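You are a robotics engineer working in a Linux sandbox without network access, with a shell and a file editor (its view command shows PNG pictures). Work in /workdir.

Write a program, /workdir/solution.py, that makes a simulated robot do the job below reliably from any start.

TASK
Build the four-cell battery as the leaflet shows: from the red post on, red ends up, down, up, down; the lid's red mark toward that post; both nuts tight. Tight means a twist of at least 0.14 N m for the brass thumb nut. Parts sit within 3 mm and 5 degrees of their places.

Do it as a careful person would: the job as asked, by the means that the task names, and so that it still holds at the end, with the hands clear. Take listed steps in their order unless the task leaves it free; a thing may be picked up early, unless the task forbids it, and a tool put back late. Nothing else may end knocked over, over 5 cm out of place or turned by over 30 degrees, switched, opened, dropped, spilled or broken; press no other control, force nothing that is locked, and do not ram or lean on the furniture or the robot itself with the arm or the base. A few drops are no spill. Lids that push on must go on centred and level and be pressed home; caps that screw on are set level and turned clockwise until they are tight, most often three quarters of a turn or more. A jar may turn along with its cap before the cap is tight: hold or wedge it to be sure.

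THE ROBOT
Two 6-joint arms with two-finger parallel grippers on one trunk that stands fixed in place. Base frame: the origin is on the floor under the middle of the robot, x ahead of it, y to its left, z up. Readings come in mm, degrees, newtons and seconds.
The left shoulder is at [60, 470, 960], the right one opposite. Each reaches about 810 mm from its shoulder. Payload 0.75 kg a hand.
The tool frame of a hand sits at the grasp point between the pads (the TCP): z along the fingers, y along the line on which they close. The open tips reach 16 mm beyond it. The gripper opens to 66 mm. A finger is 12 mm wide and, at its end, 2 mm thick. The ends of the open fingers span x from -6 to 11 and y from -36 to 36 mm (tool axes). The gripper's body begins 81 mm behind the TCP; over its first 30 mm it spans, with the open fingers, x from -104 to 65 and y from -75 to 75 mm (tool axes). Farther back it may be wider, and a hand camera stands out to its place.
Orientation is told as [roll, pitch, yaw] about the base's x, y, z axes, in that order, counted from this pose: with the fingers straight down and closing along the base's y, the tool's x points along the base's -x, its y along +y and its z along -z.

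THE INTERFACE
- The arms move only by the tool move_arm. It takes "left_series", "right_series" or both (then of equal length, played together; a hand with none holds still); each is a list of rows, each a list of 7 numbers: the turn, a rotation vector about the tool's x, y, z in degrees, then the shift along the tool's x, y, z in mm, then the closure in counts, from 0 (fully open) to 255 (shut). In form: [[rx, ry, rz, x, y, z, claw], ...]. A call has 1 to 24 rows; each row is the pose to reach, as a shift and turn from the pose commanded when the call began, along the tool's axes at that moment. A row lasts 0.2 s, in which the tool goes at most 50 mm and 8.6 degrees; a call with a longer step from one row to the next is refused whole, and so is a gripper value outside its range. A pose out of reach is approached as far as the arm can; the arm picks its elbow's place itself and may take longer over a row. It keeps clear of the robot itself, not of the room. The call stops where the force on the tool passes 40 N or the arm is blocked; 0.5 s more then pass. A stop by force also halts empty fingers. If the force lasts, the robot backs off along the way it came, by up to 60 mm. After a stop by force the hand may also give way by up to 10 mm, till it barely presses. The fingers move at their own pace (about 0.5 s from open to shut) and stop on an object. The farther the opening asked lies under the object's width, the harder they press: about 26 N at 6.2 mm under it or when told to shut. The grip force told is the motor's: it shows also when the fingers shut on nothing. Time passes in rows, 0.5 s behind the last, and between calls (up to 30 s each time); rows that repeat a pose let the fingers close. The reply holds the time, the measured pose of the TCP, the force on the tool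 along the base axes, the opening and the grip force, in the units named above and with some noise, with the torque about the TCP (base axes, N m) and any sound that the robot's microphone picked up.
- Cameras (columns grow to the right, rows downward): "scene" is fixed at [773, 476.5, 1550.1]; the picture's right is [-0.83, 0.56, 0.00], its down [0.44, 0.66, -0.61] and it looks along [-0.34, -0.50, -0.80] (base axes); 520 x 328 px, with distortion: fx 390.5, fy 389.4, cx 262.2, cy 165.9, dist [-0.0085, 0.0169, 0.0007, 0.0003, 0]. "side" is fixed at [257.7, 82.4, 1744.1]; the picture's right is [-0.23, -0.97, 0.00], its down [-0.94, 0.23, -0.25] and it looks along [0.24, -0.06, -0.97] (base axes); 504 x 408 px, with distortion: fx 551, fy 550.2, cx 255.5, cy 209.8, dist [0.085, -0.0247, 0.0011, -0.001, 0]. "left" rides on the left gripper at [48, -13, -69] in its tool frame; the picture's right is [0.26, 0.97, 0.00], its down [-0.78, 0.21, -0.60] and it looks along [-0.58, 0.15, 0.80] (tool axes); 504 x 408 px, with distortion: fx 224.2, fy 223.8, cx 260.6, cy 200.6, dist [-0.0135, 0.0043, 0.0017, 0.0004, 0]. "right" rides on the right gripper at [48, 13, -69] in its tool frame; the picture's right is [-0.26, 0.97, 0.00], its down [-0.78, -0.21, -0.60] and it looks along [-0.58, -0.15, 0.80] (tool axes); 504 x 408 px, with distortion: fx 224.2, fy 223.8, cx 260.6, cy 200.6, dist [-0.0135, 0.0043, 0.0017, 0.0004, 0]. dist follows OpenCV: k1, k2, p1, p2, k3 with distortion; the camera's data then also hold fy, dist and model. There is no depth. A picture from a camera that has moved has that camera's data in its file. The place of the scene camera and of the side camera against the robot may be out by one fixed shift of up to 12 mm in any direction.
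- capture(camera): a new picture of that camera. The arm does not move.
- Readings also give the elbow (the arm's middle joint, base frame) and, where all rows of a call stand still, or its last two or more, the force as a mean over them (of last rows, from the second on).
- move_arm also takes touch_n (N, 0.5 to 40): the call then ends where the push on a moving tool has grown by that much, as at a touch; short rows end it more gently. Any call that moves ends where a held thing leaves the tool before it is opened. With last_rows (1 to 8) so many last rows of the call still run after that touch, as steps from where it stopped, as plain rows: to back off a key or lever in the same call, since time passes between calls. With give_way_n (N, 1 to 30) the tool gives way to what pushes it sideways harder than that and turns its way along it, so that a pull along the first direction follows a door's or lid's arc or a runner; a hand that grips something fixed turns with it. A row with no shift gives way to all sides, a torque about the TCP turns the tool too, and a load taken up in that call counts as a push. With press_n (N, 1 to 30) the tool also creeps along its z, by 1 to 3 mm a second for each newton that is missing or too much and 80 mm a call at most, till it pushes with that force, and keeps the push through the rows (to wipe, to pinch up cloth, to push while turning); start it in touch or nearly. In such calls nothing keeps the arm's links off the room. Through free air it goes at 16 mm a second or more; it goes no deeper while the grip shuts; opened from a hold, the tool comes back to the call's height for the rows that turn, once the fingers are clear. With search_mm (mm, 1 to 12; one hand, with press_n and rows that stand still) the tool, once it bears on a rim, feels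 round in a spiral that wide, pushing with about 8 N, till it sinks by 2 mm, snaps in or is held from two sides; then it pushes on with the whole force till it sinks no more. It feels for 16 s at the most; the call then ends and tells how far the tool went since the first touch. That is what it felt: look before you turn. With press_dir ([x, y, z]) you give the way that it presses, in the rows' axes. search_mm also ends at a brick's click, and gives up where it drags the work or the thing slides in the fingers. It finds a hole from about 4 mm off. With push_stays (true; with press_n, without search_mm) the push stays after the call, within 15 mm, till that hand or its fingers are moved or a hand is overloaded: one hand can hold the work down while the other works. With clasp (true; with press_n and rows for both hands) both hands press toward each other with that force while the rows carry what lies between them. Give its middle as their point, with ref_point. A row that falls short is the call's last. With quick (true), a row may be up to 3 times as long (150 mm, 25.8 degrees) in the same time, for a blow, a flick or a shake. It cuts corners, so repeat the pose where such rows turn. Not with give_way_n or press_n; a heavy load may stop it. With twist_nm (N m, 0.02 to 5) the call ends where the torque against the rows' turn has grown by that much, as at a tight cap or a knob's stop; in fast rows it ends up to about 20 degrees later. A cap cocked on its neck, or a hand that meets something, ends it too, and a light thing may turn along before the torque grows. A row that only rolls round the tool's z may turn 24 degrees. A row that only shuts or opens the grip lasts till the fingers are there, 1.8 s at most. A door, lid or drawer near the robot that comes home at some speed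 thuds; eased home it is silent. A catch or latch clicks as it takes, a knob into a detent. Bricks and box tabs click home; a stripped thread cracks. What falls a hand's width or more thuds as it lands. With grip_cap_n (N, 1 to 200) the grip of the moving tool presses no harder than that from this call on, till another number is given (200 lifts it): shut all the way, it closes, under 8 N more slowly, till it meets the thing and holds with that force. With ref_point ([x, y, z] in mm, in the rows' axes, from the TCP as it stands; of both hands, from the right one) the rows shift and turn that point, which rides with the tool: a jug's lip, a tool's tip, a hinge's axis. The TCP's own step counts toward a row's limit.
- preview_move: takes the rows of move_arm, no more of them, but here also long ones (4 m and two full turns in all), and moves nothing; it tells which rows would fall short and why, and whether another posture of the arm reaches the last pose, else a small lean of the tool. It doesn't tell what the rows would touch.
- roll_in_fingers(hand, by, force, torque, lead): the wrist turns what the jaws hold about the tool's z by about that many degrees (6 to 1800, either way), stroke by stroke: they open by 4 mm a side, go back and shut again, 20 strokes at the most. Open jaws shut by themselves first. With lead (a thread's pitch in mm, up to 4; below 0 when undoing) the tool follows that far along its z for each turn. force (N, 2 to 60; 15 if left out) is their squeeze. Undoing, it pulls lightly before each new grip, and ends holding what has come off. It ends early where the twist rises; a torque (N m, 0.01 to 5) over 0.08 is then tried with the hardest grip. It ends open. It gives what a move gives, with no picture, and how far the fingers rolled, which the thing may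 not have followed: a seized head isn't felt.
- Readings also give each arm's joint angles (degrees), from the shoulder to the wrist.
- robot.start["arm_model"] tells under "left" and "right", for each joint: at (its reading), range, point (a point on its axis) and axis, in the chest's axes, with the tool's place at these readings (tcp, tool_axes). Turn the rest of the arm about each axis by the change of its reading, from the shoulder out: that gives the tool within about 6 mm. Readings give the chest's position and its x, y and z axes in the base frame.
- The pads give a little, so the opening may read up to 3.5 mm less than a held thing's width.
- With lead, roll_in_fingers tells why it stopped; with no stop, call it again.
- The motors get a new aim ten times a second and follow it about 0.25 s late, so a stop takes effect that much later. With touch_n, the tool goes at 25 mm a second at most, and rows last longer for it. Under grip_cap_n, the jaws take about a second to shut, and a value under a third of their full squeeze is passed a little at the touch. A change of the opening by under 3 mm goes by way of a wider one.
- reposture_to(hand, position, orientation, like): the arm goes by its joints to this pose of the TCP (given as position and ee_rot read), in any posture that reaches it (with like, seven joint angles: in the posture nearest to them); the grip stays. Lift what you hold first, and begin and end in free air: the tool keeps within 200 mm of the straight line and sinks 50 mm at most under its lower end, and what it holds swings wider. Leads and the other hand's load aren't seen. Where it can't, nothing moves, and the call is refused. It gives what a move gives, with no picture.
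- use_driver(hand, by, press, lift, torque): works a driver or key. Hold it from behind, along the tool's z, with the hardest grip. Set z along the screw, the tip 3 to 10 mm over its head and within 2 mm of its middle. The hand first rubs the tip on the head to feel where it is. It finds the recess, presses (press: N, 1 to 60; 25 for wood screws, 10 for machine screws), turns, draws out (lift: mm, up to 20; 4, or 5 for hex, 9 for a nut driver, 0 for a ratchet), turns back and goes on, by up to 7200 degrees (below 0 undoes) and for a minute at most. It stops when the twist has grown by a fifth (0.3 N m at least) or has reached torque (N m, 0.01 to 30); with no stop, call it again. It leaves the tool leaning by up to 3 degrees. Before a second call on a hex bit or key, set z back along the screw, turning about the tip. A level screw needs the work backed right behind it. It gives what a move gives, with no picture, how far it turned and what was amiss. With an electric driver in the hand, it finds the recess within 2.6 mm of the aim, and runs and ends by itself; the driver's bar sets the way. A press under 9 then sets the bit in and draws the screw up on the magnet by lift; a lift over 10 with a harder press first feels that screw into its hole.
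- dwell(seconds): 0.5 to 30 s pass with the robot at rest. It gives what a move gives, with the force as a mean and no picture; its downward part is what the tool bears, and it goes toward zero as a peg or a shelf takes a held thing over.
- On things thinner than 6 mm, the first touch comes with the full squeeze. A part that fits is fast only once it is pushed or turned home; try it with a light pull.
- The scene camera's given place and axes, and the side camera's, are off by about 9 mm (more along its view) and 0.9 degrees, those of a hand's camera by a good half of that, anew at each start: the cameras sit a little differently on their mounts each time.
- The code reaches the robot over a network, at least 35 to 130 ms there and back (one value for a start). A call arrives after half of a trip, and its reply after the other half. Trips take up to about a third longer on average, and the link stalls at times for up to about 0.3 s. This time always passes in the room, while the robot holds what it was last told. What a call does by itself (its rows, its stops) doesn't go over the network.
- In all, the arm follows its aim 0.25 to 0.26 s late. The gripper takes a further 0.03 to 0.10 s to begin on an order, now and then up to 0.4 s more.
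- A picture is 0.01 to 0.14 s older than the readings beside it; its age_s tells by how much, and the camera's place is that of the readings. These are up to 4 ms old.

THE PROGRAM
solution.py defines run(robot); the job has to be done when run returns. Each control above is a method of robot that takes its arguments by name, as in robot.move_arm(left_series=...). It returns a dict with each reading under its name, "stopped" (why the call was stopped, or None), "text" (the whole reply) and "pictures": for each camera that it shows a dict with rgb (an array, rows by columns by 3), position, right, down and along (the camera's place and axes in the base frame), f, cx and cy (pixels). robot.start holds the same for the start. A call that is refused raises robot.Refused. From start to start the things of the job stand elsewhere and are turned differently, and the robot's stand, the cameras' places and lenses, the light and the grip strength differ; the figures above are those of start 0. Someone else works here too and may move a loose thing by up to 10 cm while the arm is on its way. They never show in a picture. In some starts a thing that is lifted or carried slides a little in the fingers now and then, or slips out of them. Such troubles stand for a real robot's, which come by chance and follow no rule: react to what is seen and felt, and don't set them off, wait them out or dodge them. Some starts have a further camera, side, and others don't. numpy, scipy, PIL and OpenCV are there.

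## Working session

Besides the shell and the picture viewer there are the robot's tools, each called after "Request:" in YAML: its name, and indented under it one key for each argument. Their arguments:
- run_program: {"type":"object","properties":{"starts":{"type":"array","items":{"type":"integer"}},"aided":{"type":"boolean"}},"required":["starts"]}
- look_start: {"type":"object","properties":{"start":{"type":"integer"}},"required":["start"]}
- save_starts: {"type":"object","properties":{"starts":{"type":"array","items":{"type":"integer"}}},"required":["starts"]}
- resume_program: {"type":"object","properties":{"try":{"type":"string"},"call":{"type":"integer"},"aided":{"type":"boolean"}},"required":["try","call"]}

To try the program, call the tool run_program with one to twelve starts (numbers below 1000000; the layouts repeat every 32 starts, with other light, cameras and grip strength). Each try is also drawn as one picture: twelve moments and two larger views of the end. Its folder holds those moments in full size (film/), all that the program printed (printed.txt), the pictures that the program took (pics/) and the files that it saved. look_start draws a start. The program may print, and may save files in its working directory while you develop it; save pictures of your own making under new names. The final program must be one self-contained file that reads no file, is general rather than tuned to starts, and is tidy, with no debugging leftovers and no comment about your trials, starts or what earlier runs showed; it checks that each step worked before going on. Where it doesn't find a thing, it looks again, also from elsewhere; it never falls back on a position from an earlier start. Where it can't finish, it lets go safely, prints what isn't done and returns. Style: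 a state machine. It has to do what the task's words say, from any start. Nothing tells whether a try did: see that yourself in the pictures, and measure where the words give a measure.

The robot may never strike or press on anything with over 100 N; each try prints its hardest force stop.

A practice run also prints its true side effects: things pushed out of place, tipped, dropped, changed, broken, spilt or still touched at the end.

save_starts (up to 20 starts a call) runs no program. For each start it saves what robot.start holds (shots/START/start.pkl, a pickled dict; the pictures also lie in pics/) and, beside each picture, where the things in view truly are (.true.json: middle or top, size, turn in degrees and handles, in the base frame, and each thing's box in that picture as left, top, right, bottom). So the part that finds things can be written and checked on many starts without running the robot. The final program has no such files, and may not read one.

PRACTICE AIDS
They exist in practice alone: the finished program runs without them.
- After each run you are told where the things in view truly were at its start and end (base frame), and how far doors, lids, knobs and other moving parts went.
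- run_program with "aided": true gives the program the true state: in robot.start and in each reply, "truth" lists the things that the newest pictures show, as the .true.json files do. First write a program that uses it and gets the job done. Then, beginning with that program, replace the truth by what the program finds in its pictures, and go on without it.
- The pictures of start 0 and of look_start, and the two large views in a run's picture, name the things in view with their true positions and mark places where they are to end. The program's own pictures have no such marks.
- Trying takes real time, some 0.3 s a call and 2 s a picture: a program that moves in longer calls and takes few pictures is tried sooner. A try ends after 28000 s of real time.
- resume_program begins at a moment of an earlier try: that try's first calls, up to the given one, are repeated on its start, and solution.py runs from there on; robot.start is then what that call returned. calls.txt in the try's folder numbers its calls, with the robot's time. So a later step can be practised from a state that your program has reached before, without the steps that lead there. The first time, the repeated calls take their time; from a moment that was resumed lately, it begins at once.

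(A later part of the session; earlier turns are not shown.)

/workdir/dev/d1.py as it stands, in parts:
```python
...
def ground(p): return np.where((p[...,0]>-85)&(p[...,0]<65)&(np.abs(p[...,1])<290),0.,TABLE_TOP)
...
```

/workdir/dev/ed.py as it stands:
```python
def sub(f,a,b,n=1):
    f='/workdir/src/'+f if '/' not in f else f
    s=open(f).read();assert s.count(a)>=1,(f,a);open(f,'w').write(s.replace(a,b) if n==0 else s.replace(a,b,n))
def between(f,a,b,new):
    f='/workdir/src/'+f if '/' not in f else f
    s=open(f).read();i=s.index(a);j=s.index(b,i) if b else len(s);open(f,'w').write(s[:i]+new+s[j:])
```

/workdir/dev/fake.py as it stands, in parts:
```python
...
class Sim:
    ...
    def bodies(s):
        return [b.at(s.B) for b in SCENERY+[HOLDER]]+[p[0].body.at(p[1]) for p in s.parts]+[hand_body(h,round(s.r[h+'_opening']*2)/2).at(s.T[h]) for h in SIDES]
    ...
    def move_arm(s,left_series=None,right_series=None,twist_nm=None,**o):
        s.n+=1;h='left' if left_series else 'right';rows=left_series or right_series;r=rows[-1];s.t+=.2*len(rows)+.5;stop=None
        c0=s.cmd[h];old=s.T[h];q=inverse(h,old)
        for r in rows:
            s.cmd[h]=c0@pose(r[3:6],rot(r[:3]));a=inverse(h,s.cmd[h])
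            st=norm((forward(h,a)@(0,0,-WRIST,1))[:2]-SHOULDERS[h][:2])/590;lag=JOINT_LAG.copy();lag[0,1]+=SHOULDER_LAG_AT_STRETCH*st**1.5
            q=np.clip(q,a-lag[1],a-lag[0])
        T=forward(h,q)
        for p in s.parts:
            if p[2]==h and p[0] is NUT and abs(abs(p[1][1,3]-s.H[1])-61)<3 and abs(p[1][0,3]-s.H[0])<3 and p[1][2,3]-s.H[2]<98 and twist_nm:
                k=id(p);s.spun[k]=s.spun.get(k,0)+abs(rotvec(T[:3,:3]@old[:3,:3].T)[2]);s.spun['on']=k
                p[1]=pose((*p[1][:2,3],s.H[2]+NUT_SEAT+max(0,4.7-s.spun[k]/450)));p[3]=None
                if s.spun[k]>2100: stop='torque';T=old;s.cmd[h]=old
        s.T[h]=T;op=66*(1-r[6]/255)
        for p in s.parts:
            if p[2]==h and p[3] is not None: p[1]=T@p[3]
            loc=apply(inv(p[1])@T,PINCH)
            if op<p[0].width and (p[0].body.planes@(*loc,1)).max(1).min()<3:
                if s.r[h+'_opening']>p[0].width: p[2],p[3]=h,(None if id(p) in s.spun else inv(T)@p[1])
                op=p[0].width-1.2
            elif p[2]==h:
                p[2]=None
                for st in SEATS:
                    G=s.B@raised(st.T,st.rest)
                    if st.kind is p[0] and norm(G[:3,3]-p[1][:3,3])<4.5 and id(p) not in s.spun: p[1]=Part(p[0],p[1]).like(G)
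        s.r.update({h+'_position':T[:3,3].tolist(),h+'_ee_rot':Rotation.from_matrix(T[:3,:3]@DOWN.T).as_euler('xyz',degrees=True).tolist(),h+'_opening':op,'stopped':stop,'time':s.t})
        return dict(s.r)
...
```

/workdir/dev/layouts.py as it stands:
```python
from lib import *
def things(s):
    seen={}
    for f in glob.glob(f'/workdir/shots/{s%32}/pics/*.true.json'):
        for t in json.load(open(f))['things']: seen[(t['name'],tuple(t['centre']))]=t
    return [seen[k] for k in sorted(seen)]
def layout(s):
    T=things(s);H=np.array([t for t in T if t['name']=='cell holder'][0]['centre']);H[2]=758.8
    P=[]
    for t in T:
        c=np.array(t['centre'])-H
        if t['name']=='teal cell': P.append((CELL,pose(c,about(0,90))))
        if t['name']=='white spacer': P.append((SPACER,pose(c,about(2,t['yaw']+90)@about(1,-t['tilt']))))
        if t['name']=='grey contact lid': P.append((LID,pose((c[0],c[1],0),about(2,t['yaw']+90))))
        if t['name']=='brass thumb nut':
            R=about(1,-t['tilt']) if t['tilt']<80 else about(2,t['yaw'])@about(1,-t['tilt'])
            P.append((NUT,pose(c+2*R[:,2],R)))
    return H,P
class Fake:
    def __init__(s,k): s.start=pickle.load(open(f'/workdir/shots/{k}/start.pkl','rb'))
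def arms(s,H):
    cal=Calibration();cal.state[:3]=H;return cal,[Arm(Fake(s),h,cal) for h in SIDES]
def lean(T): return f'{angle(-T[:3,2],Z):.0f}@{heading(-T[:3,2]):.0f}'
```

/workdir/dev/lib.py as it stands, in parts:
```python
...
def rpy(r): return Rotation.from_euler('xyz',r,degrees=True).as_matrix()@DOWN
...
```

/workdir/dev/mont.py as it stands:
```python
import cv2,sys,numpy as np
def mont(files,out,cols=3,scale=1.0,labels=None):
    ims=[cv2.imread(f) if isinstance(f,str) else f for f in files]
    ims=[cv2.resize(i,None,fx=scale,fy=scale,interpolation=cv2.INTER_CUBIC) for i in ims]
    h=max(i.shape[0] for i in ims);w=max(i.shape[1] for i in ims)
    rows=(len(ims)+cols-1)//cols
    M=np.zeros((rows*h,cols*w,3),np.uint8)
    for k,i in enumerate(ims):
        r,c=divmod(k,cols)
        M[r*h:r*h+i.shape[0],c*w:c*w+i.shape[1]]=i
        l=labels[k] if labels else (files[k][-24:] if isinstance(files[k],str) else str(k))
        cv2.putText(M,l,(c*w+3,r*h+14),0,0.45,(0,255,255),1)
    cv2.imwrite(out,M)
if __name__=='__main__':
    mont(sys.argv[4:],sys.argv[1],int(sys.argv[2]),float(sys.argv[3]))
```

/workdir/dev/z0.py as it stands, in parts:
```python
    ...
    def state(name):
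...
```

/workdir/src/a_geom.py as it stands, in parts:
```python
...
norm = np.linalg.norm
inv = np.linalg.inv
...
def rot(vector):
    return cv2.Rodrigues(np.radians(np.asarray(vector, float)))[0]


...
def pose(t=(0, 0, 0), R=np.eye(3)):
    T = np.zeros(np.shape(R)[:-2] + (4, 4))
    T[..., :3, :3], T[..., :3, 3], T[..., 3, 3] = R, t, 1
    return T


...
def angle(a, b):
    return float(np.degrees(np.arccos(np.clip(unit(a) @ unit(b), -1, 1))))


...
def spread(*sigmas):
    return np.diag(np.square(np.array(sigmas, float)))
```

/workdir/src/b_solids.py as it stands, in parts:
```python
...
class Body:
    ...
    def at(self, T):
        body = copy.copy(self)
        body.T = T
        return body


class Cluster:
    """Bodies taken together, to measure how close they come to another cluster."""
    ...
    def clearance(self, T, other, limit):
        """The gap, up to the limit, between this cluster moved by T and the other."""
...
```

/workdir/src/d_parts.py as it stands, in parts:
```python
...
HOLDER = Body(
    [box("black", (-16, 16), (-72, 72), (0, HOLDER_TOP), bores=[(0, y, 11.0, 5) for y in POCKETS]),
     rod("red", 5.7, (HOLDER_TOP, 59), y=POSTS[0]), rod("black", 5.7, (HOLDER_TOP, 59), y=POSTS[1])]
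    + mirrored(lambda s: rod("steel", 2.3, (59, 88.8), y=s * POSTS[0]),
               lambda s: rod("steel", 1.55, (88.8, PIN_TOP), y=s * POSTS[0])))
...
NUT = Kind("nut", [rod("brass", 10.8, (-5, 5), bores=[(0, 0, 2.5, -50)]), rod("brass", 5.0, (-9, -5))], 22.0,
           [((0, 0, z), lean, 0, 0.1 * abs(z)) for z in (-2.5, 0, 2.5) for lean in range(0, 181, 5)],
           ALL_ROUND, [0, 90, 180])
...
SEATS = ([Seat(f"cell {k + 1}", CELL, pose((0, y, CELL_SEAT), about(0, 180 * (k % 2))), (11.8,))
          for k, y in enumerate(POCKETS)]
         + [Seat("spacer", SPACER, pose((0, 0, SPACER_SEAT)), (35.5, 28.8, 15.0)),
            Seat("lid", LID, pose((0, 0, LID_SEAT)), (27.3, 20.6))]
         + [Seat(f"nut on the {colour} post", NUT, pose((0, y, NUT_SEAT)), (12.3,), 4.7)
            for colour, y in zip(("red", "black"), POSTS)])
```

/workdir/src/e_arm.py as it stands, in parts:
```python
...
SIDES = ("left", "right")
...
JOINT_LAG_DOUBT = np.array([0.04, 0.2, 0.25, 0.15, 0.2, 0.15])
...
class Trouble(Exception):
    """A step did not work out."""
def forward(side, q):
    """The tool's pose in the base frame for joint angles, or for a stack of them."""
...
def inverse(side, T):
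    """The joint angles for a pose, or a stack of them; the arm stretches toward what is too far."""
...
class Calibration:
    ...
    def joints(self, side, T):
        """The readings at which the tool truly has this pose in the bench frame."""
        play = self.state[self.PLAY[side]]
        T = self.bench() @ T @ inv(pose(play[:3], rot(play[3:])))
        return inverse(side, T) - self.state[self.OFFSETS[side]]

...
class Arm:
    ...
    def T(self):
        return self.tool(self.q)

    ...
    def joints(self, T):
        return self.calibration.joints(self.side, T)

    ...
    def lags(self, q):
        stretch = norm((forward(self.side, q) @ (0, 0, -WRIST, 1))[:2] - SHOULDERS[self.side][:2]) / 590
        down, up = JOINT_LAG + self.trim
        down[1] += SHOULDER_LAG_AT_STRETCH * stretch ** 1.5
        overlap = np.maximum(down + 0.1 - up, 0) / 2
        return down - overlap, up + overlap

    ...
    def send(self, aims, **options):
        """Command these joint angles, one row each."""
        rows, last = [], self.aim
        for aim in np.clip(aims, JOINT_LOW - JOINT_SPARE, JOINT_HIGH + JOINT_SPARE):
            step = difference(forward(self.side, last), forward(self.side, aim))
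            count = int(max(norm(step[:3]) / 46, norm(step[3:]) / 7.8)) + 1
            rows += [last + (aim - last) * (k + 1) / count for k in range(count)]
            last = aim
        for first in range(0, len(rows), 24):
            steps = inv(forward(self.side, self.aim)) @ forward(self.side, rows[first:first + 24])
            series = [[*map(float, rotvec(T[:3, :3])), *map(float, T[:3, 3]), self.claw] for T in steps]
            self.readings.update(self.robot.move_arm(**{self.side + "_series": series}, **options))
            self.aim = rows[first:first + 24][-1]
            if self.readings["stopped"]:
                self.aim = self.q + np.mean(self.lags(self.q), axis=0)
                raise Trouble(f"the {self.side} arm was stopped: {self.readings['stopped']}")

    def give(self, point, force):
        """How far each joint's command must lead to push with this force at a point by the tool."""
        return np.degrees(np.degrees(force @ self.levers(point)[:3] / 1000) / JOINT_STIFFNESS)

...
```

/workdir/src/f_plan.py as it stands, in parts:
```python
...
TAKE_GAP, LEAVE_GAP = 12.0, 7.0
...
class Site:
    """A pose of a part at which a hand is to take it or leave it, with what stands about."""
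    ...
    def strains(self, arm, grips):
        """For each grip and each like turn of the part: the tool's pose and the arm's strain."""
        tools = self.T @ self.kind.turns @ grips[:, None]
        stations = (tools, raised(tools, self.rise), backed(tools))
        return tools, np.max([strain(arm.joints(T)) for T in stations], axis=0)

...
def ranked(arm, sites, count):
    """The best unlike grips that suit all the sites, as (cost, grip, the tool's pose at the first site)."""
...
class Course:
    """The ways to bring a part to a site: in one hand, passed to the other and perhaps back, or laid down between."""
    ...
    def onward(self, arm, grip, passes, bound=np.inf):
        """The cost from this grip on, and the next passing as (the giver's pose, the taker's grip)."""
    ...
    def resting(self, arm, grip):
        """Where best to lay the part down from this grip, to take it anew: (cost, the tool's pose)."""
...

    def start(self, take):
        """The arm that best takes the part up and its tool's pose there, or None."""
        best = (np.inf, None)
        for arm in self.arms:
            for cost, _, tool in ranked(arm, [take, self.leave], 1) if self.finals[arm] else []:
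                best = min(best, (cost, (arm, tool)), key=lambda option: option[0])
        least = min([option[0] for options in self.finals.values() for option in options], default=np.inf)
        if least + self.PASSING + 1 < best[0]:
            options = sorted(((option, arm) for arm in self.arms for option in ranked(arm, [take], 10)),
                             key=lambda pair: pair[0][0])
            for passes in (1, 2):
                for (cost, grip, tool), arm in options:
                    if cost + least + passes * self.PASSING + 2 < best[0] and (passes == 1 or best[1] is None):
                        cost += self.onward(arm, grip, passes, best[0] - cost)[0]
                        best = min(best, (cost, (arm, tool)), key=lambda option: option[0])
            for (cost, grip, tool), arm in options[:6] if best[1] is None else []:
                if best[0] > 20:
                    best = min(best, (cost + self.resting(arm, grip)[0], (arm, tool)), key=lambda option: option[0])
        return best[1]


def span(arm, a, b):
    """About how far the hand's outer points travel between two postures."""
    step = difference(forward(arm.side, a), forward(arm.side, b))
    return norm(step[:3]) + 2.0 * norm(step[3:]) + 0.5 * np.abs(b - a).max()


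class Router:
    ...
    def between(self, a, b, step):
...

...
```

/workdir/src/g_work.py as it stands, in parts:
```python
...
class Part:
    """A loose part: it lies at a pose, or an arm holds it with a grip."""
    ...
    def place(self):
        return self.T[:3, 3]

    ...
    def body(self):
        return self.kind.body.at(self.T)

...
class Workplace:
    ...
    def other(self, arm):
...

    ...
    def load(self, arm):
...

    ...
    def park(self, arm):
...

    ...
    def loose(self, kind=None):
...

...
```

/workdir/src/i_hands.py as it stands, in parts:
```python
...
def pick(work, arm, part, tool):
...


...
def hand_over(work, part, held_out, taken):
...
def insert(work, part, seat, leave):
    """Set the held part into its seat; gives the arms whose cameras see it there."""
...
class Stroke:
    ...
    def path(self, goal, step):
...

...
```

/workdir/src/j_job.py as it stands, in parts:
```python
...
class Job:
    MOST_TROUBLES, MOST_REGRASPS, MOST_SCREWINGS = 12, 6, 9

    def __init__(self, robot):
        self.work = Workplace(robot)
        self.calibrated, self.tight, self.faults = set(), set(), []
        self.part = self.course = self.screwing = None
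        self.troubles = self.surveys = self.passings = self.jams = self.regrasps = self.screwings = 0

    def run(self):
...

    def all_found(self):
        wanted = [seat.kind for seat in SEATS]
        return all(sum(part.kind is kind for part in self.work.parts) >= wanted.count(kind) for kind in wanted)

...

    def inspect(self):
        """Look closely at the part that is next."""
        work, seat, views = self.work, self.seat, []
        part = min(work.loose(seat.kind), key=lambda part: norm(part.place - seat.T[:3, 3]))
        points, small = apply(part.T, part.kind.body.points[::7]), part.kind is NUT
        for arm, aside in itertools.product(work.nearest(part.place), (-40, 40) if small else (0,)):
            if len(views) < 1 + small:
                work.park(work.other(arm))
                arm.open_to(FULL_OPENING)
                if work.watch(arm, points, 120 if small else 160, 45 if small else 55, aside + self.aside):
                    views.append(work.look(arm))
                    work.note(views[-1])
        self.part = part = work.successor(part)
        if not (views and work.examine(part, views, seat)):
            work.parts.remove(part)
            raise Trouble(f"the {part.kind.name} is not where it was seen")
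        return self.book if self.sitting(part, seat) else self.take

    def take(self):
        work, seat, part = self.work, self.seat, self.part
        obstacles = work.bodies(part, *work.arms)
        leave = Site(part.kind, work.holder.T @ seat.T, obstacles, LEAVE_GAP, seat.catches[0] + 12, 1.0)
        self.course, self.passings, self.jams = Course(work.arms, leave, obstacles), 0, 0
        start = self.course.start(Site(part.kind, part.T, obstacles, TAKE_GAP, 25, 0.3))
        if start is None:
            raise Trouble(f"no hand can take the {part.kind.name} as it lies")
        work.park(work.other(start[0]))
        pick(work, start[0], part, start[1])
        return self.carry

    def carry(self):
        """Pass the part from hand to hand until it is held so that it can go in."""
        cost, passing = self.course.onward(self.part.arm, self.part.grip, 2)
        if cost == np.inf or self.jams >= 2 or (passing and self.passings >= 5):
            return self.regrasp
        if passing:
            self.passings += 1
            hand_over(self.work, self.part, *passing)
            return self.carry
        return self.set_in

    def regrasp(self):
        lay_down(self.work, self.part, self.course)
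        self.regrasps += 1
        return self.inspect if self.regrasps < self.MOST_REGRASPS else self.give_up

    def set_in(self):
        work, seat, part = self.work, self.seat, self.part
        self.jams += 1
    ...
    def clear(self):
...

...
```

```bash
cd /workdir/dev; grep -a -n -m1 -A16 '#screw_down' /tmp/f1.txt | cut -c1-330; export OMP_NUM_THREADS=1; (K=n timeout 500 python3 p2.py $(seq 0 15) > /tmp/pa.txt 2>&1 &); K=n timeout 500 python3 p2.py $(seq 16 31) > /tmp/pb.txt 2>&1; sleep 20; cat /tmp/pa.txt /tmp/pb.txt
```

```text
57:#screw_down c311 t515  stroke right 125 40 R315:1.00 f1.00/0.2mm0d R317:0.89 f1.00/0.1mm0d 125 125 125 125 125 125 125 125 125 125 R362:1.00 f0.98/0.1mm0d sit [-0.1 0.1 1.9 -0.0 0.1 -0.0] R365:1.00 f1.00/0.2mm0d R367:0.87 f1.00/0.1mm0d 125 125 125 125 125 125 0S 34 0S 34 0S R419:1.00 f1.00/0.4mm1d sit [-0.0 -0.1 0.0 -0.5 0.2 
58-#inspect c419 t757 nut on the black post R423:0.95 R425:0.99 -> n[-111 62 0]t0y3m1.96 
59-#take c425 t769  pick right 5@-135 q70 R429:0.99 f1.00/0.2mm0d R431:1.00 f1.00/0.0mm0d R435:1.00 f1.00/0.3mm0d 
60-#carry c435 t784  
61-#set_in c435 t784  R439:1.00 f1.00/0.1mm0d L440:0.97 f1.00/0.1mm0d R443:1.00 f0.98/0.1mm0d L444:0.99 f1.00/0.0mm0d 
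62-  LOWER [1.2 -1.2 16.0 -0.1 0.2 -0.2] 5@-143 right q68 10 [0.4 -1.2 6.4]
63-  R452:1.00 f0.97/0.3mm0d L453:0.99 f1.00/0.2mm0d sit [0.1 -0.1 4.7 -0.1 0.2 -0.0] 
64-#book c453 t808  holder [0.0 0.0 -0.0]
65-#screw_down c453 t808  stroke right 180 0 R458:0.97 f0.97/0.3mm0d R464:0.98 f0.97/0.1mm0d 180 180 180 180 180 180 180 R549:0.98 f0.97/0.3mm0d sit [0.1 -0.1 1.3 -0.2 -0.2 0.0] R552:0.97 f0.98/0.4mm0d R558:0.98 f0.95/0.0mm0d 180 180 180 180 0S 35 0S 35 0S R656:0.98 f0.98/0.3mm0d sit [-0.1 0.1 -0.3 -0.1 0.1 -0.0] 
66-#screw_down c656 t1167  stroke right 125 40 R658:0.78 f1.00/0.2mm0d R664:0.86 f1.00/0.1mm0d 0S 34 
67-!!c694 screw_down: the fingers closed to 30.8 mm, not on the nut
68-
69-#recover c694 t1222  
70-#inspect c698 t1233 nut on the red post R701:1.00 R703:0.29 sit [0.1 0.1 -0.1 -0.1 0.1 -0.0] -> n[-0 61 92]t0y61m1.94 
71-#book c703 t1242  holder [-0.1 0.0 0.1]
72-#screw_down c703 t1242  stroke right 125 40 R706:1.00 f1.00/0.2mm0d 
73-!!c711 screw_down: the right arm is held up
start 0 [585.  10.] | n l35q56 0.4 35q62 4s Sl95 | n r56q101 0.3 40q64 4s Sr80 
start 1 [485. -90.] | n r20q96 0.3 20q60 9s Sr125 | n r5q70 0.1 5q70 10s Sr180 
start 2 [485. -90.] | n r20q103 0.3 20q60 10s Sr125 | n r0q84 0.1 0q63 11s Sr180 
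start 3 [435. -40.] | n NONE 12s Sl150 | n r17q117 0.1 0q65 13s Sr180 
start 4 [485. -40.] | n r30q87 0.3 30q60 7s Sl120 | n r10q106 0.2 10q65 8s Sr170 
start 5 [485. -40.] | n l20q97 0.3 20q57 9s Sl120 | n r10q91 0.2 10q65 9s Sr170 
start 6 [535.  60.] | n l20q76 0.2 20q69 7s Sl145 | n r40q99 0.3 40q66 6s Sr85 
start 7 [535.  10.] | n l30q68 0.3 30q70 6s Sl120 | n r25q102 0.3 25q58 8s Sr110 
start 8 [485. -90.] | n l70q113 0.4 70q79 9s Sr125 | n r1q119 0.5 60q83 11s Sr180 
start 9 [535. -40.] | n l35q60 0.3 35q65 7s Sl95 | n r25q71 0.3 25q72 6s Sr135 
start 10 [585.  10.] | n l35q71 0.4 35q62 4s Sl95 | n l70q106 0.9 70q61 3s Sr80 
start 11 [535. -40.] | n l30q84 0.4 30q58 6s Sl95 | n r33q89 0.3 15q56 5s Sr135 
start 12 [535.  10.] | n r70q105 0.6 70q67 5s Sl120 | n r25q102 0.3 25q58 7s Sr110 
start 13 [535. -90.] | n r30q98 0.4 30q59 7s Sr95 | n r15q105 0.2 15q69 7s Sr160 
start 14 [485.  10.] | n l25q70 0.3 25q78 9s Sl145 | n r30q75 0.3 30q80 6s Sr140 
start 15 [485.  10.] | n l25q67 0.3 25q78 8s Sl145 | n l40q95 0.3 40q64 9s Sr140 
start 16 [535.  10.] | n NONE 6s Sl120 | n l10q60>r 0.3 30q66 11s Sr110 
start 17 [435. -40.] | n l10q116 0.3 10q55 13s Sl150 | n r0q90 0.1 0q65 11s Sr180 
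start 18 [585.  10.] | n l30q75 0.5 30q54 5s Sl95 | n l3q67 1.0 50q44 3s Sr80 
start 19 [535.  10.] | n l25q72 0.3 25q64 6s Sl120 | n l70q107 0.5 70q73 6s Sr110 
start 20 [485. -90.] | n r1q81 0.3 20q60 10s Sr125 | n l0q66>r 0.4 70q83 16s Sr180 
start 21 [535.  10.] | n r70q109 0.6 70q67 6s Sl120 | n r25q87 0.3 25q58 5s Sr110 
start 22 [435.  10.] | n l10q75 0.2 10q71 12s Sl180 | n NONE 12s Sr175 
start 23 [485.  10.] | n l15q73 0.2 15q64 8s Sl145 | n r20q87 0.2 20q66 9s Sr140 
start 24 [485.  10.] | n l10q112 0.3 10q56 9s Sl145 | n r20q95 0.2 20q66 9s Sr140 
start 25 [585. -40.] | n l40q81 0.5 40q55 5s Sl70 | n r65q127 0.5 65q74 5s Sr100 
start 26 [ 435. -140.] | n r5q97 0.1 5q66 11s Sr180 | n r0q123 0.1 0q87 10s Sr180 
start 27 [435. -90.] | n r15q95 0.2 15q65 10s Sr150 | n r10q68 0.2 10q89 11s Sr180 
start 28 [485.  10.] | n NONE 10s Sl145 | n r15q117 0.3 15q58 11s Sr140 
start 29 [485.  10.] | n l15q81 0.2 15q64 8s Sl145 | n r25q70 0.3 25q73 9s Sr140 
start 30 [485. -90.] | n r20q90 0.3 20q60 9s Sr125 | n r15q99 1.2 90q95 7s Sr180 
start 31 [ 535. -140.] | n l10q60>r 0.5 50q69 10s Sr120 | n r50q55 0.1 10q72 7s Sr180 
```

```bash
cd /workdir; cat dev/j1.py; python3 - <<'E'
import pickle,glob
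for r in sorted(glob.glob('runs/02[4-9]*/log.pkl')):
    L=pickle.load(open(r,'rb'))
    st=[(n,e[2]['stopped'][:30]) for n,e in enumerate(L) if e[2].get('stopped')]
    print(r,len(L),[n for n,_ in st],set(s for _,s in st))
E
```

```text
from lib import *
L=pickle.load(open(sorted(glob.glob(f'runs/{sys.argv[1]}*'))[0]+'/log.pkl','rb'))
def Q(r,h): return inverse(h,pose(r[h+'_position'],rpy(r[h+'_ee_rot'])))
cmd={h:forward(h,Q(L[0][2],h)) for h in SIDES};last={h:Q(L[0][2],h) for h in SIDES};la=dict(last)
for n,(name,kw,r) in enumerate(L[:int(sys.argv[3])]):
    if name!='move_arm': continue
    h='left' if 'left_series' in kw else 'right';row=kw[h+'_series'][-1];cmd[h]=cmd[h]@pose(row[3:6],rot(row[:3]));q=Q(r,h);a=inverse(h,cmd[h])
    if n>=int(sys.argv[2]): print(n,h[0],len(kw[h+'_series']),'q',q[1:3].round(1),'dq',(q-last[h])[[0,1,2,4]],'daim',(a-la[h])[[0,1,2,4]],'aim-q',(a-q)[[0,1,2,4]],'z',r[h+'_position'][2])
    last[h]=q;la[h]=a
runs/024_start9/log.pkl 96 [66] {'stopped in row 8 (left hand): '}
runs/025_start9/log.pkl 98 [] set()
runs/026_start9/log.pkl 117 [4, 23, 33, 39, 45, 51, 59, 74, 88] {'stopped in row 6 (left hand): ', 'stopped in row 5 (left hand): ', 'stopped in row 4 (left hand): ', 'stopped in row 13 (left hand):', 'stopped in row 17 (left hand):'}
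runs/027_start1/log.pkl 389 [382] {'stopped in row 3 (right hand):'}
runs/027_start19/log.pkl 466 [458] {'stopped in row 4 (right hand):'}
runs/027_start24/log.pkl 175 [] set()
runs/027_start6/log.pkl 428 [421] {'stopped in row 14 (left hand):'}
runs/028_start1/log.pkl 1 [] set()
runs/029_start1/log.pkl 17 [] set()
```

```bash
cd /workdir/dev; cat > j2.py <<'E'
from lib import *
L=pickle.load(open(sorted(glob.glob(f'/workdir/runs/{sys.argv[1]}*'))[0]+'/log.pkl','rb'))
def Q(r,h): return inverse(h,pose(r[h+'_position'],rpy(r[h+'_ee_rot'])))
cmd={h:forward(h,Q(L[0][2],h)) for h in SIDES};last={h:Q(L[0][2],h) for h in SIDES}
for n,(name,kw,r) in enumerate(L[:int(sys.argv[3])]):
    if name!='move_arm': continue
    h='left' if 'left_series' in kw else 'right';row=kw[h+'_series'][-1];cmd[h]=cmd[h]@pose(row[3:6],rot(row[:3]));q=Q(r,h);a=inverse(h,cmd[h])
    if r['stopped']: cmd[h]=forward(h,q);a=q
    if n>=int(sys.argv[2]) and (np.abs(q-last[h]).max()>3 or r['stopped']): print(n,h[0],'dq',(q-last[h]).round(0),'aim-q',(a-q),'STOP' if r['stopped'] else '')
    last[h]=q
E
python3 j2.py 026 0 117; python3 -c "
import pickle;L=pickle.load(open('/workdir/runs/026_start9/log.pkl','rb'));print(L[23][2]['stopped'])"
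```

```text
1 l dq [ 13. -12.  24. -65. -40. 104.] aim-q [ 0.17  0.11 -0.07  0.17 -0.25  0.06] 
4 l dq [  8.   8. -14. -29.  28.  52.] aim-q [0. 0. 0. 0. 0. 0.] STOP
7 l dq [ -8.  -8.  15.  28. -28. -52.] aim-q [ 0.08  0.07 -0.22 -1.01  0.21  0.7 ] 
11 l dq [ 10.  14. -27. -27.  42.  57.] aim-q [ 0.22  1.47 -0.88 -0.15  0.66  0.24] 
14 l dq [-10. -14.  27.  29. -43. -60.] aim-q [ 0.2  -0.1  -0.07 -2.54  0.16  2.22] 
17 l dq [ 10.  14. -28. -27.  43.  57.] aim-q [ 0.19  0.95  0.02 -0.5   0.04  1.  ] 
20 l dq [-10. -14.  28.  28. -43. -59.] aim-q [ 0.02 -0.03 -0.21 -1.75  0.3   1.3 ] 
23 l dq [  3.   2.  -3. -23.   8.  31.] aim-q [0. 0. 0. 0. 0. 0.] STOP
26 l dq [ -4.  -1.   3.  24.  -8. -34.] aim-q [ 0.25 -0.2   0.36 -3.4   0.1   4.  ] 
33 l dq [  3.   2.  -3. -21.   7.  30.] aim-q [0. 0. 0. 0. 0. 0.] STOP
36 l dq [ -3.  -2.   3.  20.  -8. -29.] aim-q [ 0.01  0.06 -0.26 -0.07  0.5   0.58] 
39 l dq [  2.   1.  -2. -18.   5.  25.] aim-q [0. 0. 0. 0. 0. 0.] STOP
42 l dq [ -2.  -1.   2.  17.  -6. -24.] aim-q [-0.12  0.03 -0.18  0.18  0.43  0.31] 
45 l dq [  3.   2.  -3. -23.   8.  31.] aim-q [0. 0. 0. 0. 0. 0.] STOP
48 l dq [ -3.  -2.   4.  22.  -9. -31.] aim-q [ 0.06  0.11 -0.37  0.    0.55  0.05] 
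51 l dq [  3.   2.  -3. -20.   7.  28.] aim-q [0. 0. 0. 0. 0. 0.] STOP
54 l dq [ -3.  -1.   3.  22.  -7. -31.] aim-q [-0.04 -0.03  0.19 -1.05  0.28  1.68] 
59 l dq [  4.   2.  -3. -25.   9.  34.] aim-q [0. 0. 0. 0. 0. 0.] STOP
62 l dq [ -4.  -2.   4.  25.  -9. -34.] aim-q [-0.03  0.14 -0.15 -1.3   0.37  1.06] 
66 l dq [ 10.  13. -26. -31.  41.  62.] aim-q [ 0.14  1.34 -0.94  0.14  0.89  0.59] 
69 l dq [-10. -14.  26.  30. -42. -61.] aim-q [ 0.18  0.06 -0.1  -1.18  0.46  1.23] 
74 l dq [  3.   1.  -2. -20.   6.  27.] aim-q [0. 0. 0. 0. 0. 0.] STOP
77 l dq [ -3.  -1.   2.  21.  -6. -29.] aim-q [-0.06  0.09  0.09 -0.37  0.04  0.58] 
80 l dq [ 10.  13. -25. -29.  41.  59.] aim-q [ 0.15  1.19 -0.86  0.42  0.74  0.64] 
83 l dq [-10. -14.  26.  29. -42. -61.] aim-q [ 0.07 -0.05  0.25 -0.36 -0.09  0.47] 
88 l dq [ 10.  13. -25. -29.  41.  59.] aim-q [0. 0. 0. 0. 0. 0.] STOP
91 l dq [-10. -13.  25.  31. -40. -61.] aim-q [-0.28  0.13  0.15 -0.72  0.04  0.85] 
96 l dq [ 10.  14. -26. -30.  41.  61.] aim-q [ 0.31  1.09 -0.61  0.14  0.57  0.9 ] 
99 l dq [-10. -14.  27.  30. -42. -61.] aim-q [-0.19 -0.06 -0.11  0.21  0.44 -0.28] 
102 l dq [ 10.  13. -26. -31.  41.  62.] aim-q [ 0.13  1.23 -1.28  0.47  0.75  0.27] 
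105 l dq [-10. -13.  26.  31. -41. -63.] aim-q [-0.06 -0.33  0.19 -0.96  0.18  1.1 ] 
108 l dq [ 10.  13. -26. -31.  42.  62.] aim-q [ 0.15  1.01 -0.94  0.18  0.42  0.48] 
111 l dq [-10. -14.  26.  31. -41. -62.] aim-q [ 0.06 -0.23  0.1  -0.85 -0.02  1.02] 
stopped in row 5 (left hand): the torque grew by the amount asked; the commanded pose is now the measured one
```

```bash
cd /workdir/dev; sed -i 's/if n>=int(sys.argv\[2\]) and (np.abs(q-last\[h\]).max()>3 or/if n>=int(sys.argv[2]) and (np.abs(q-last[h]).max()>float(os.environ.get("M",3)) or/; s/(q-last\[h\]).round(0)/(q-last[h]).round(1)/' j2.py; for a in "027_start1/ 376 389" "027_start19 452 466" "027_start6 415 428" "024 58 96"; do echo $a; M=0.7 python3 j2.py $a; done; python3 -c "
import pickle;L=pickle.load(open('/workdir/runs/024_start9/log.pkl','rb'));print(L[66][2]['stopped'])"
```

```text
027_start1/ 376 389
027_start19 452 466
453 r dq [ -21.3   -2.     4.    76.9   -3.8 -158.5] aim-q [ 0.11 -0.55 -0.32 -0.29 -0.17  0.15] 
458 r dq [  3.   -8.4  16.   -3.2 -19.2  15.2] aim-q [0. 0. 0. 0. 0. 0.] STOP
460 r dq [-0.1  0.1 -0.9  0.   0.8  0.3] aim-q [ 0.05 -0.09  0.93 -0.04 -0.81 -0.34] 
463 r dq [-0.9 -2.3  2.4  0.2  1.1 -0.6] aim-q [ 0.06 -0.92  1.08 -0.34 -0.74 -0.04] 
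464 r dq [-1.  -4.1  2.9 -0.5  1.2  0. ] aim-q [-0.01 -0.86  1.   -0.   -0.65 -0.49] 
027_start6 415 428
415 l dq [ -22.     0.1   -0.3   98.4    0.4 -157.5] aim-q [-0.06 -1.13  0.38  0.18 -0.5  -0.21] 
417 l dq [ 21.9  -0.3   0.9 -98.7  -0.9 157.6] aim-q [ 0.04  0.36 -0.35  0.03  0.46  0.76] 
419 l dq [ -21.9    0.1   -0.6   98.7    0.3 -157.3] aim-q [-0.07 -1.09  0.38  0.05 -0.2  -0.3 ] 
421 l dq [ 21.8  -0.1   0.4 -98.1  -0.1 156.6] aim-q [0. 0. 0. 0. 0. 0.] STOP
425 l dq [ 1.2 -3.1  4.2 -0.8  0.4  1.5] aim-q [ 0.11 -0.45 -0.22  0.46  0.2  -0.53] 
426 l dq [ 1.6 -4.4  4.   0.2  0.9  0.8] aim-q [ 0.16 -0.   -0.31  0.15  0.33 -0.09] 
024 58 96
59 l dq [ 23.    1.3  -2.2 -95.3   2.3 163.3] aim-q [ 0.17  1.45 -0.39  0.72  0.42 -0.03] 
62 l dq [ -23.2   -1.9    2.7   95.    -2.  -163.8] aim-q [ 0.04  0.28 -0.12 -0.36 -0.25  0.23] 
66 l dq [ 11.  -12.6  24.5 -41.4 -41.1  74.3] aim-q [0. 0. 0. 0. 0. 0.] STOP
68 l dq [ 0.5 -0.1  0.1 -5.8 -0.1  6.7] aim-q [ 0.07 -0.39  0.02  0.75  0.3  -0.51] 
70 l dq [ 0.4  0.1 -0.2 -5.   0.1  5.7] aim-q [ 0.07  1.16  0.09  0.78  0.32 -0.08] 
72 l dq [ 0.4  0.1 -0.1 -4.4  0.2  5.3] aim-q [0.13 0.9  0.11 0.4  0.31 0.65] 
74 l dq [ 0.3  0.  -0.1 -4.   0.3  5.2] aim-q [ 0.22  0.96  0.06 -0.21  0.38  1.28] 
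76 l dq [ 0.4  0.1 -0.2 -4.4  0.7  5.7] aim-q [ 0.22  1.17  0.14 -0.16  0.25  1.13] 
78 l dq [ 0.6  0.1 -0.1 -5.8  0.4  7.3] aim-q [ 0.09  1.14 -0.01  1.73  0.56 -0.96] 
80 l dq [ 0.4  0.1 -0.3 -3.7  1.1  5.1] aim-q [ 0.07  1.14  0.07  1.84  0.23 -1.28] 
82 l dq [ 0.3  0.1 -0.3 -2.1  0.9  3.2] aim-q [ 0.19  1.19  0.07  0.78  0.19 -0.12] 
84 l dq [ 0.5  0.2 -0.5 -2.8  1.2  3.9] aim-q [ 0.13  1.12  0.21  0.77  0.02 -0.03] 
86 l dq [ 0.5  0.2 -0.5 -2.5  1.3  3.7] aim-q [ 0.09  1.07  0.32  0.83 -0.18 -0.04] 
88 l dq [ 0.4  0.2 -0.3 -2.2  0.8  3.2] aim-q [0.15 1.07 0.22 0.86 0.14 0.07] 
90 l dq [ 0.4  0.3 -0.5 -1.9  1.4  3.5] aim-q [ 0.11  1.05  0.28  0.95 -0.05 -0.39] 
92 l dq [ 0.3  0.2 -0.3 -1.7  0.9  2.7] aim-q [ 0.18  1.09  0.11  1.09  0.33 -0.38] 
stopped in row 8 (left hand): the torque grew by the amount asked; the commanded pose is now the measured oneTraceback (most recent call last):
  File "/workdir/dev/j2.py", line 2, in <module>
    L=pickle.load(open(sorted(glob.glob(f'/workdir/runs/{sys.argv[1]}*'))[0]+'/log.pkl','rb'))
                  ~~~~^^^^^^^^^^^^^^^^^^^^^^^^^^^^^^^^^^^^^^^^^^^^^^^^^^^^^^^^^^^^^^^^^^^^^^^
NotADirectoryError: [Errno 20] Not a directory: '/workdir/runs/027_start1/calls.txt/log.pkl'
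```

```bash
cd /workdir; python3 - <<'E'
import sys;sys.path.insert(0,'dev')
from ed import *
sub('e_arm.py',"""                self.aim = self.q + np.mean(self.lags(self.q), axis=0)
""","""                self.take_up(start)
""")
sub('e_arm.py',"        rows, last = [], self.aim\n","        rows, last, start = [], self.aim, self.q\n")
sub('e_arm.py',"    def give(self, point, force):",'''    def take_up(self, start):
        """After a stop the command holds the arm where it is, with the lags of having drawn back a little."""
        self.trim -= self.trim.mean(0)
        self.trim_covariance += np.kron(np.ones((2, 2)), spread(*JOINT_LAG_DOUBT * 1.5))
        down, up = self.lags(self.q)
        share = np.where(np.arange(6) == 1, 0.35, np.clip(0.5 + start - self.q, 0, 1))
        self.aim = self.q + down + share * (up - down)

    def give(self, point, force):''')
sub('/workdir/dev/fake.py',"stop='torque';T=old;s.cmd[h]=old","stop='torque';T=old;s.cmd[h]=forward(h,inverse(h,old)+lag.mean(0))")
E
cd dev; cat > p3.py <<'E'
from layouts import *
for s in map(int,sys.argv[1:]):
    H,P=layout(s);W=Workplace(Fake(s));W.calibration.state[:3]=H;W.parts=[Part(k,T) for k,T in P];done=[]
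    for seat in SEATS:
        kind=seat.kind
        part=min([p for p in W.parts if p.kind is kind and p not in done],key=lambda p:norm(p.place-seat.T[:3,3]))
        if kind is NUT:
            O=W.bodies(part,*W.arms);take=Site(kind,part.T,O,TAKE_GAP,25,.3)
            print(s,H[:2],seat.name,part.place,part.T[:3,2])
            for a in W.arms:
                tools,st=take.strains(a,kind.grips)
                print('  ',a.side,'reach',np.isfinite(st).sum(),[(round(c,1),lean(t),int(angle(-g[:3,2],Z))) for c,g,t in ranked(a,[take],6)])
        part.T=seat.T;done.append(part)
E
python3 p3.py 3 16 22 28; python3 - <<'E'
import sys;sys.path.insert(0,'/workdir/dev')
from layouts import *
for s in (3,16,22,28,30):
    for t in things(s):
        if 'nut' in t['name']: print(s,t)
E
```

```text
3 [435. -40.] nut on the red post [43.  45.   9.2] [0. 0. 1.]
   left reach 1382 []
   right reach 1248 []
3 [435. -40.] nut on the black post [ -95.58 -140.      1.11] [-0.29  0.    0.96]
   left reach 294 [(np.float64(4.4), '58@144', 45), (np.float64(4.5), '58@144', 45)]
   right reach 3795 [(np.float64(0.4), '3@-0', 19), (np.float64(0.4), '17@-180', 0), (np.float64(0.5), '67@180', 50), (np.float64(0.6), '17@-180', 0), (np.float64(0.6), '8@-0', 25), (np.float64(1.1), '28@-11', 45)]
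16 [535.  10.] nut on the red post [43.  -7.   9.2] [0. 0. 1.]
   left reach 430 []
   right reach 401 []
16 [535.  10.] nut on the black post [-122.    -7.    -3.8] [-0. -0. -1.]
   left reach 2297 [(np.float64(1.4), '10@126', 170), (np.float64(1.6), '10@163', 170), (np.float64(2.0), '70@156', 110), (np.float64(2.3), '70@171', 110), (np.float64(2.6), '35@156', 145)]
   right reach 2202 [(np.float64(1.4), '10@-129', 170), (np.float64(1.7), '10@-92', 170), (np.float64(2.1), '70@-152', 110), (np.float64(2.3), '70@-167', 110), (np.float64(2.6), '35@-99', 145)]
22 [435.  10.] nut on the red post [-61.   18.    9.2] [0. 0. 1.]
   left reach 3018 [(np.float64(0.3), '0@-180', 0), (np.float64(0.4), '5@165', 4), (np.float64(0.4), '25@128', 25), (np.float64(0.5), '20@-158', 19), (np.float64(0.6), '70@158', 70), (np.float64(0.6), '45@-172', 45)]
   right reach 2343 [(np.float64(0.4), '20@-135', 19), (np.float64(0.6), '60@-158', 59), (np.float64(0.6), '35@-172', 34), (np.float64(0.7), '45@-165', 45), (np.float64(0.7), '15@-158', 14), (np.float64(0.9), '70@-165', 70)]
22 [435.  10.] nut on the black post [-98.76 147.01   1.2 ] [ 0.12 -0.99  0.  ]
   left reach 3734 []
   right reach 614 []
28 [485.  10.] nut on the red post [-97.03 134.     1.2 ] [-0.02  1.    0.  ]
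   left reach 3444 []
   right reach 486 []
28 [485.  10.] nut on the black post [-113.  -215.     0.2] [0. 0. 1.]
   left reach 0 []
   right reach 3901 [(np.float64(0.2), '0@-180', 0), (np.float64(0.3), '5@37', 4), (np.float64(0.4), '25@37', 25), (np.float64(0.5), '50@120', 50), (np.float64(0.5), '20@180', 19), (np.float64(0.7), '45@128', 45)]
3 {'name': 'brass thumb nut', 'centre': [340.0, -180.0, 758.0], 'size': [22.0, 21.0, 14.0], 'yaw': 34.0, 'tilt': 17, 'foot_top_z': [747.0, 769.0]}
3 {'name': 'brass thumb nut', 'centre': [478.0, 5.0, 766.0], 'size': [22.0, 21.0, 14.0], 'yaw': -26.0, 'tilt': 0, 'foot_top_z': [759.0, 773.0], 'box': [89, 116, 110, 134]}
3 {'name': 'red propeller nut', 'centre': [736.0, -229.0, 947.0], 'size': [13.0, 11.0, 18.0], 'yaw': -90.0, 'tilt': 0, 'foot_top_z': [938.0, 956.0]}
16 {'name': 'brass thumb nut', 'centre': [413.0, 3.0, 757.0], 'size': [22.0, 21.0, 14.0], 'yaw': 81.0, 'tilt': 180, 'foot_top_z': [750.0, 764.0], 'box': [123, 104, 141, 121]}
16 {'name': 'brass thumb nut', 'centre': [578.0, 3.0, 766.0], 'size': [22.0, 21.0, 14.0], 'yaw': 58.0, 'tilt': 0, 'foot_top_z': [759.0, 773.0]}
22 {'name': 'brass thumb nut', 'centre': [336.0, 159.0, 760.0], 'size': [22.0, 21.0, 14.0], 'yaw': 97.0, 'tilt': 90, 'foot_top_z': [746.0, 775.0], 'box': [225, 97, 240, 109]}
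22 {'name': 'brass thumb nut', 'centre': [374.0, 28.0, 766.0], 'size': [22.0, 21.0, 14.0], 'yaw': -13.0, 'tilt': 0, 'foot_top_z': [759.0, 773.0], 'box': [132, 101, 150, 118]}
22 {'name': 'red propeller nut', 'centre': [736.0, -180.0, 947.0], 'size': [13.0, 11.0, 18.0], 'yaw': -90.0, 'tilt': 0, 'foot_top_z': [938.0, 956.0]}
28 {'name': 'brass thumb nut', 'centre': [372.0, -205.0, 757.0], 'size': [22.0, 21.0, 14.0], 'yaw': -41.0, 'tilt': 0, 'foot_top_z': [750.0, 764.0]}
28 {'name': 'brass thumb nut', 'centre': [388.0, 142.0, 760.0], 'size': [22.0, 21.0, 14.0], 'yaw': -89.0, 'tilt': 90, 'foot_top_z': [750.0, 771.0], 'box': [179, 69, 195, 83]}
30 {'name': 'brass thumb nut', 'centre': [378.0, -46.0, 757.0], 'size': [22.0, 21.0, 14.0], 'yaw': -74.0, 'tilt': 0, 'foot_top_z': [750.0, 764.0], 'box': [165, 89, 182, 107]}
30 {'name': 'brass thumb nut', 'centre': [386.0, -132.0, 760.0], 'size': [22.0, 21.0, 14.0], 'yaw': -84.0, 'tilt': 90, 'foot_top_z': [747.0, 774.0], 'box': [101, 80, 121, 93]}
```

```bash
cd /workdir; python3 - <<'E'
import sys;sys.path.insert(0,'dev')
from ed import *
between('f_plan.py',"            for (cost, grip, tool), arm in options[:6] if best[1] is None else []:","def span",'''        return best[1] or self.start_to_rest(take)

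    def start_to_rest(self, take):
        """The same for a part that is to be laid down elsewhere first."""
        best = (np.inf, None)
        for (cost, grip, tool), arm in self.takings(take)[:6]:
            if best[0] > 20:
                best = min(best, (cost + self.resting(arm, grip)[0], (arm, tool)), key=lambda option: option[0])
        return best[1]


''')
sub('f_plan.py',"""            options = sorted(((option, arm) for arm in self.arms for option in ranked(arm, [take], 10)),
                             key=lambda pair: pair[0][0])
""","""            options = self.takings(take)
""")
sub('f_plan.py',"    def start(self, take):","""    def takings(self, take):
        return sorted(((option, arm) for arm in self.arms for option in ranked(arm, [take], 10)),
                      key=lambda pair: pair[0][0])

    def start(self, take):""")
between('j_job.py',"    def inspect(self):","        points, small",'''    def inspect(self):
        """Look closely at the part that is next, or at one that must be got out of the way of the pack first."""
        work, views = self.work, []
        part = self.shut_in() or min(work.loose(self.seat.kind), key=lambda part: norm(part.place - self.seat.T[:3, 3]))
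        seat = self.seat_for(part.kind)
''')
between('j_job.py',"    def take(self):","    def regrasp",'''    def take(self):
        """Plan the part's course and take it up; in a tight spot the finger tips may graze the ground."""
        work, part, seat = self.work, self.part, self.seat_for(self.part.kind)
        obstacles = work.bodies(part, *work.arms)
        later = obstacles + self.pack_before(seat)
        leave = Site(part.kind, work.holder.T @ seat.T, later, LEAVE_GAP, seat.catches[0] + 12, 1.0)
        self.course, self.passings, self.jams = Course(work.arms, leave, later), 0, 0
        plan = self.course.start if seat is self.seat else self.course.start_to_rest
        for least in (0.3, -1.0, -2.5):
            start = plan(Site(part.kind, part.T, obstacles, TAKE_GAP, 25, least))
            if start:
                work.park(work.other(start[0]))
                pick(work, start[0], part, start[1])
                return self.carry
        raise Trouble(f"no hand can take the {part.kind.name} as it lies")

    def carry(self):
        """Pass the part from hand to hand until it is held so that it can go in."""
        if self.part.kind is not self.seat.kind or self.jams >= 2:
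            return self.regrasp
        cost, passing = self.course.onward(self.part.arm, self.part.grip, 2)
        if cost == np.inf or (passing and self.passings >= 5):
            return self.regrasp
        if passing:
            self.passings += 1
            hand_over(self.work, self.part, *passing)
            return self.carry
        return self.set_in

''')
sub('j_job.py',"    def all_found(self):",'''    def seat_for(self, kind):
        return next(seat for seat in SEATS if seat.kind is kind and seat not in self.work.seated)

    def pack_before(self, seat):
        """The parts that are still to go in before this seat's turn comes."""
        return [early.kind.body.at(self.work.holder.T @ early.T)
                for early in SEATS[SEATS.index(self.seat):SEATS.index(seat)]]

    def shut_in(self):
        """A loose part that no hand would get at once the pack has grown beside it, if there is one."""
        work, wanted = self.work, {seat.kind for seat in SEATS if seat not in work.seated} - {self.seat.kind}
        for part in work.loose() if self.clearings < self.MOST_CLEARINGS else []:
            if part.kind in wanted and HOLDER_CLUSTER.clearance(inv(part.T), part.kind.cluster, 50) < 50:
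                later = work.bodies(part, *work.arms) + self.pack_before(self.seat_for(part.kind))
                site = Site(part.kind, part.T, later, TAKE_GAP, 25, 1.0)
                if not any(cost < 3.5 for arm in work.arms for cost, _, _ in ranked(arm, [site], 1)):
                    self.clearings += 1
                    return part
        return None

    def all_found(self):''')
sub('j_job.py',"work, wanted = self.work, {seat.kind for seat in SEATS if seat not in work.seated} - {self.seat.kind}","work, holder = self.work, Cluster([HOLDER])\n        wanted = {seat.kind for seat in SEATS if seat not in work.seated} - {self.seat.kind}")
sub('j_job.py',"HOLDER_CLUSTER.clearance(inv(part.T), part.kind.cluster, 50)","part.kind.cluster.clearance(part.T, holder, 50)")
sub('j_job.py',"MOST_TROUBLES, MOST_REGRASPS, MOST_SCREWINGS = 12, 6, 9","MOST_TROUBLES, MOST_REGRASPS, MOST_CLEARINGS, MOST_SCREWINGS = 12, 6, 4, 9")
sub('j_job.py',"self.troubles = self.surveys = self.passings = self.jams = self.regrasps = self.screwings = 0","self.troubles = self.surveys = self.passings = self.jams = self.regrasps = self.clearings = self.screwings = 0")
E
cd dev; cat > p2.py <<'E'
from layouts import *
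import lib
only=os.environ.get('K');out=[]
def fpick(W,arm,part,tool):
    part.arm,part.grip=arm,inv(part.T)@tool;out.append(arm.side[0]+f'{angle(-tool[:3,2],Z):.0f}q{arm.joints(tool)[2]:.0f}')
def fhand(W,part,held,taken): part.arm=W.other(part.arm);part.grip=taken;out.append('>'+part.arm.side[0])
def flay(W,part,course):
    c,T=course.resting(part.arm,part.grip)
    if T is None: raise Trouble('NOREST')
    part.lying=T@inv(part.grip);part.arm=None;out.append(f'rest{c:.0f}{part.place[:2].round()}')
lib.pick,lib.hand_over,lib.lay_down=fpick,fhand,flay;Workplace.park=lambda *a:None
for s in map(int,sys.argv[1:]):
    H,P=layout(s);J=Job(Fake(s));W=J.work;W.calibration.state[:3]=H;W.parts=[Part(k,T) for k,T in P];print('start',s,H[:2],end=' ')
    for _ in range(20):
        if not J.seat: break
        t=time.time();seat=J.seat;out.clear()
        J.part=part=J.shut_in() or min(W.loose(seat.kind),key=lambda p:norm(p.place-seat.T[:3,3]))
        st=J.set_in
        if not only or part.kind.name[0] in only:
            try:
                st=J.take
                while st not in (J.set_in,J.inspect): st=st()
                if st==J.set_in: c,T=J.course.leave.best(part.arm,part.grip);out.append(f'{c:.1f} {angle(-T[:3,2],Z):.0f}q{part.arm.joints(T)[2]:.0f}')
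            except Trouble as e: out.append(str(e).upper());st=J.set_in
            print(f'| {part.kind.name[0]}',*out,f'{time.time()-t:.0f}s',end=' ',flush=True)
        part.arm=None
        if st==J.set_in and part.kind is seat.kind: part.T=seat.T;W.seated[seat]=part
    print()
E
export OMP_NUM_THREADS=1; (K=n timeout 500 python3 p2.py 3 22 > /tmp/pa.txt 2>&1 &); K=n timeout 500 python3 p2.py 16 28 > /tmp/pb.txt 2>&1; sleep 15; cat /tmp/pa.txt /tmp/pb.txt
```

```text
start 3 [435. -40.] | n r25q57 rest1[-107.  105.] 23s | n l15q98 0.2 15q64 12s | n r17q117 0.1 0q65 13s 
start 22 [435.  10.] | n l10q75 0.2 10q71 12s start 16 [535.  10.] | n l55q51 rest2[-107.  175.] 16s | n l10q60 >r 0.7 50q55 9s | n l45q76 0.4 45q56 4s 
start 28 [485.  10.] | n l16q107 0.8 85q89 16s | n r15q117 0.3 15q58 11s 
```

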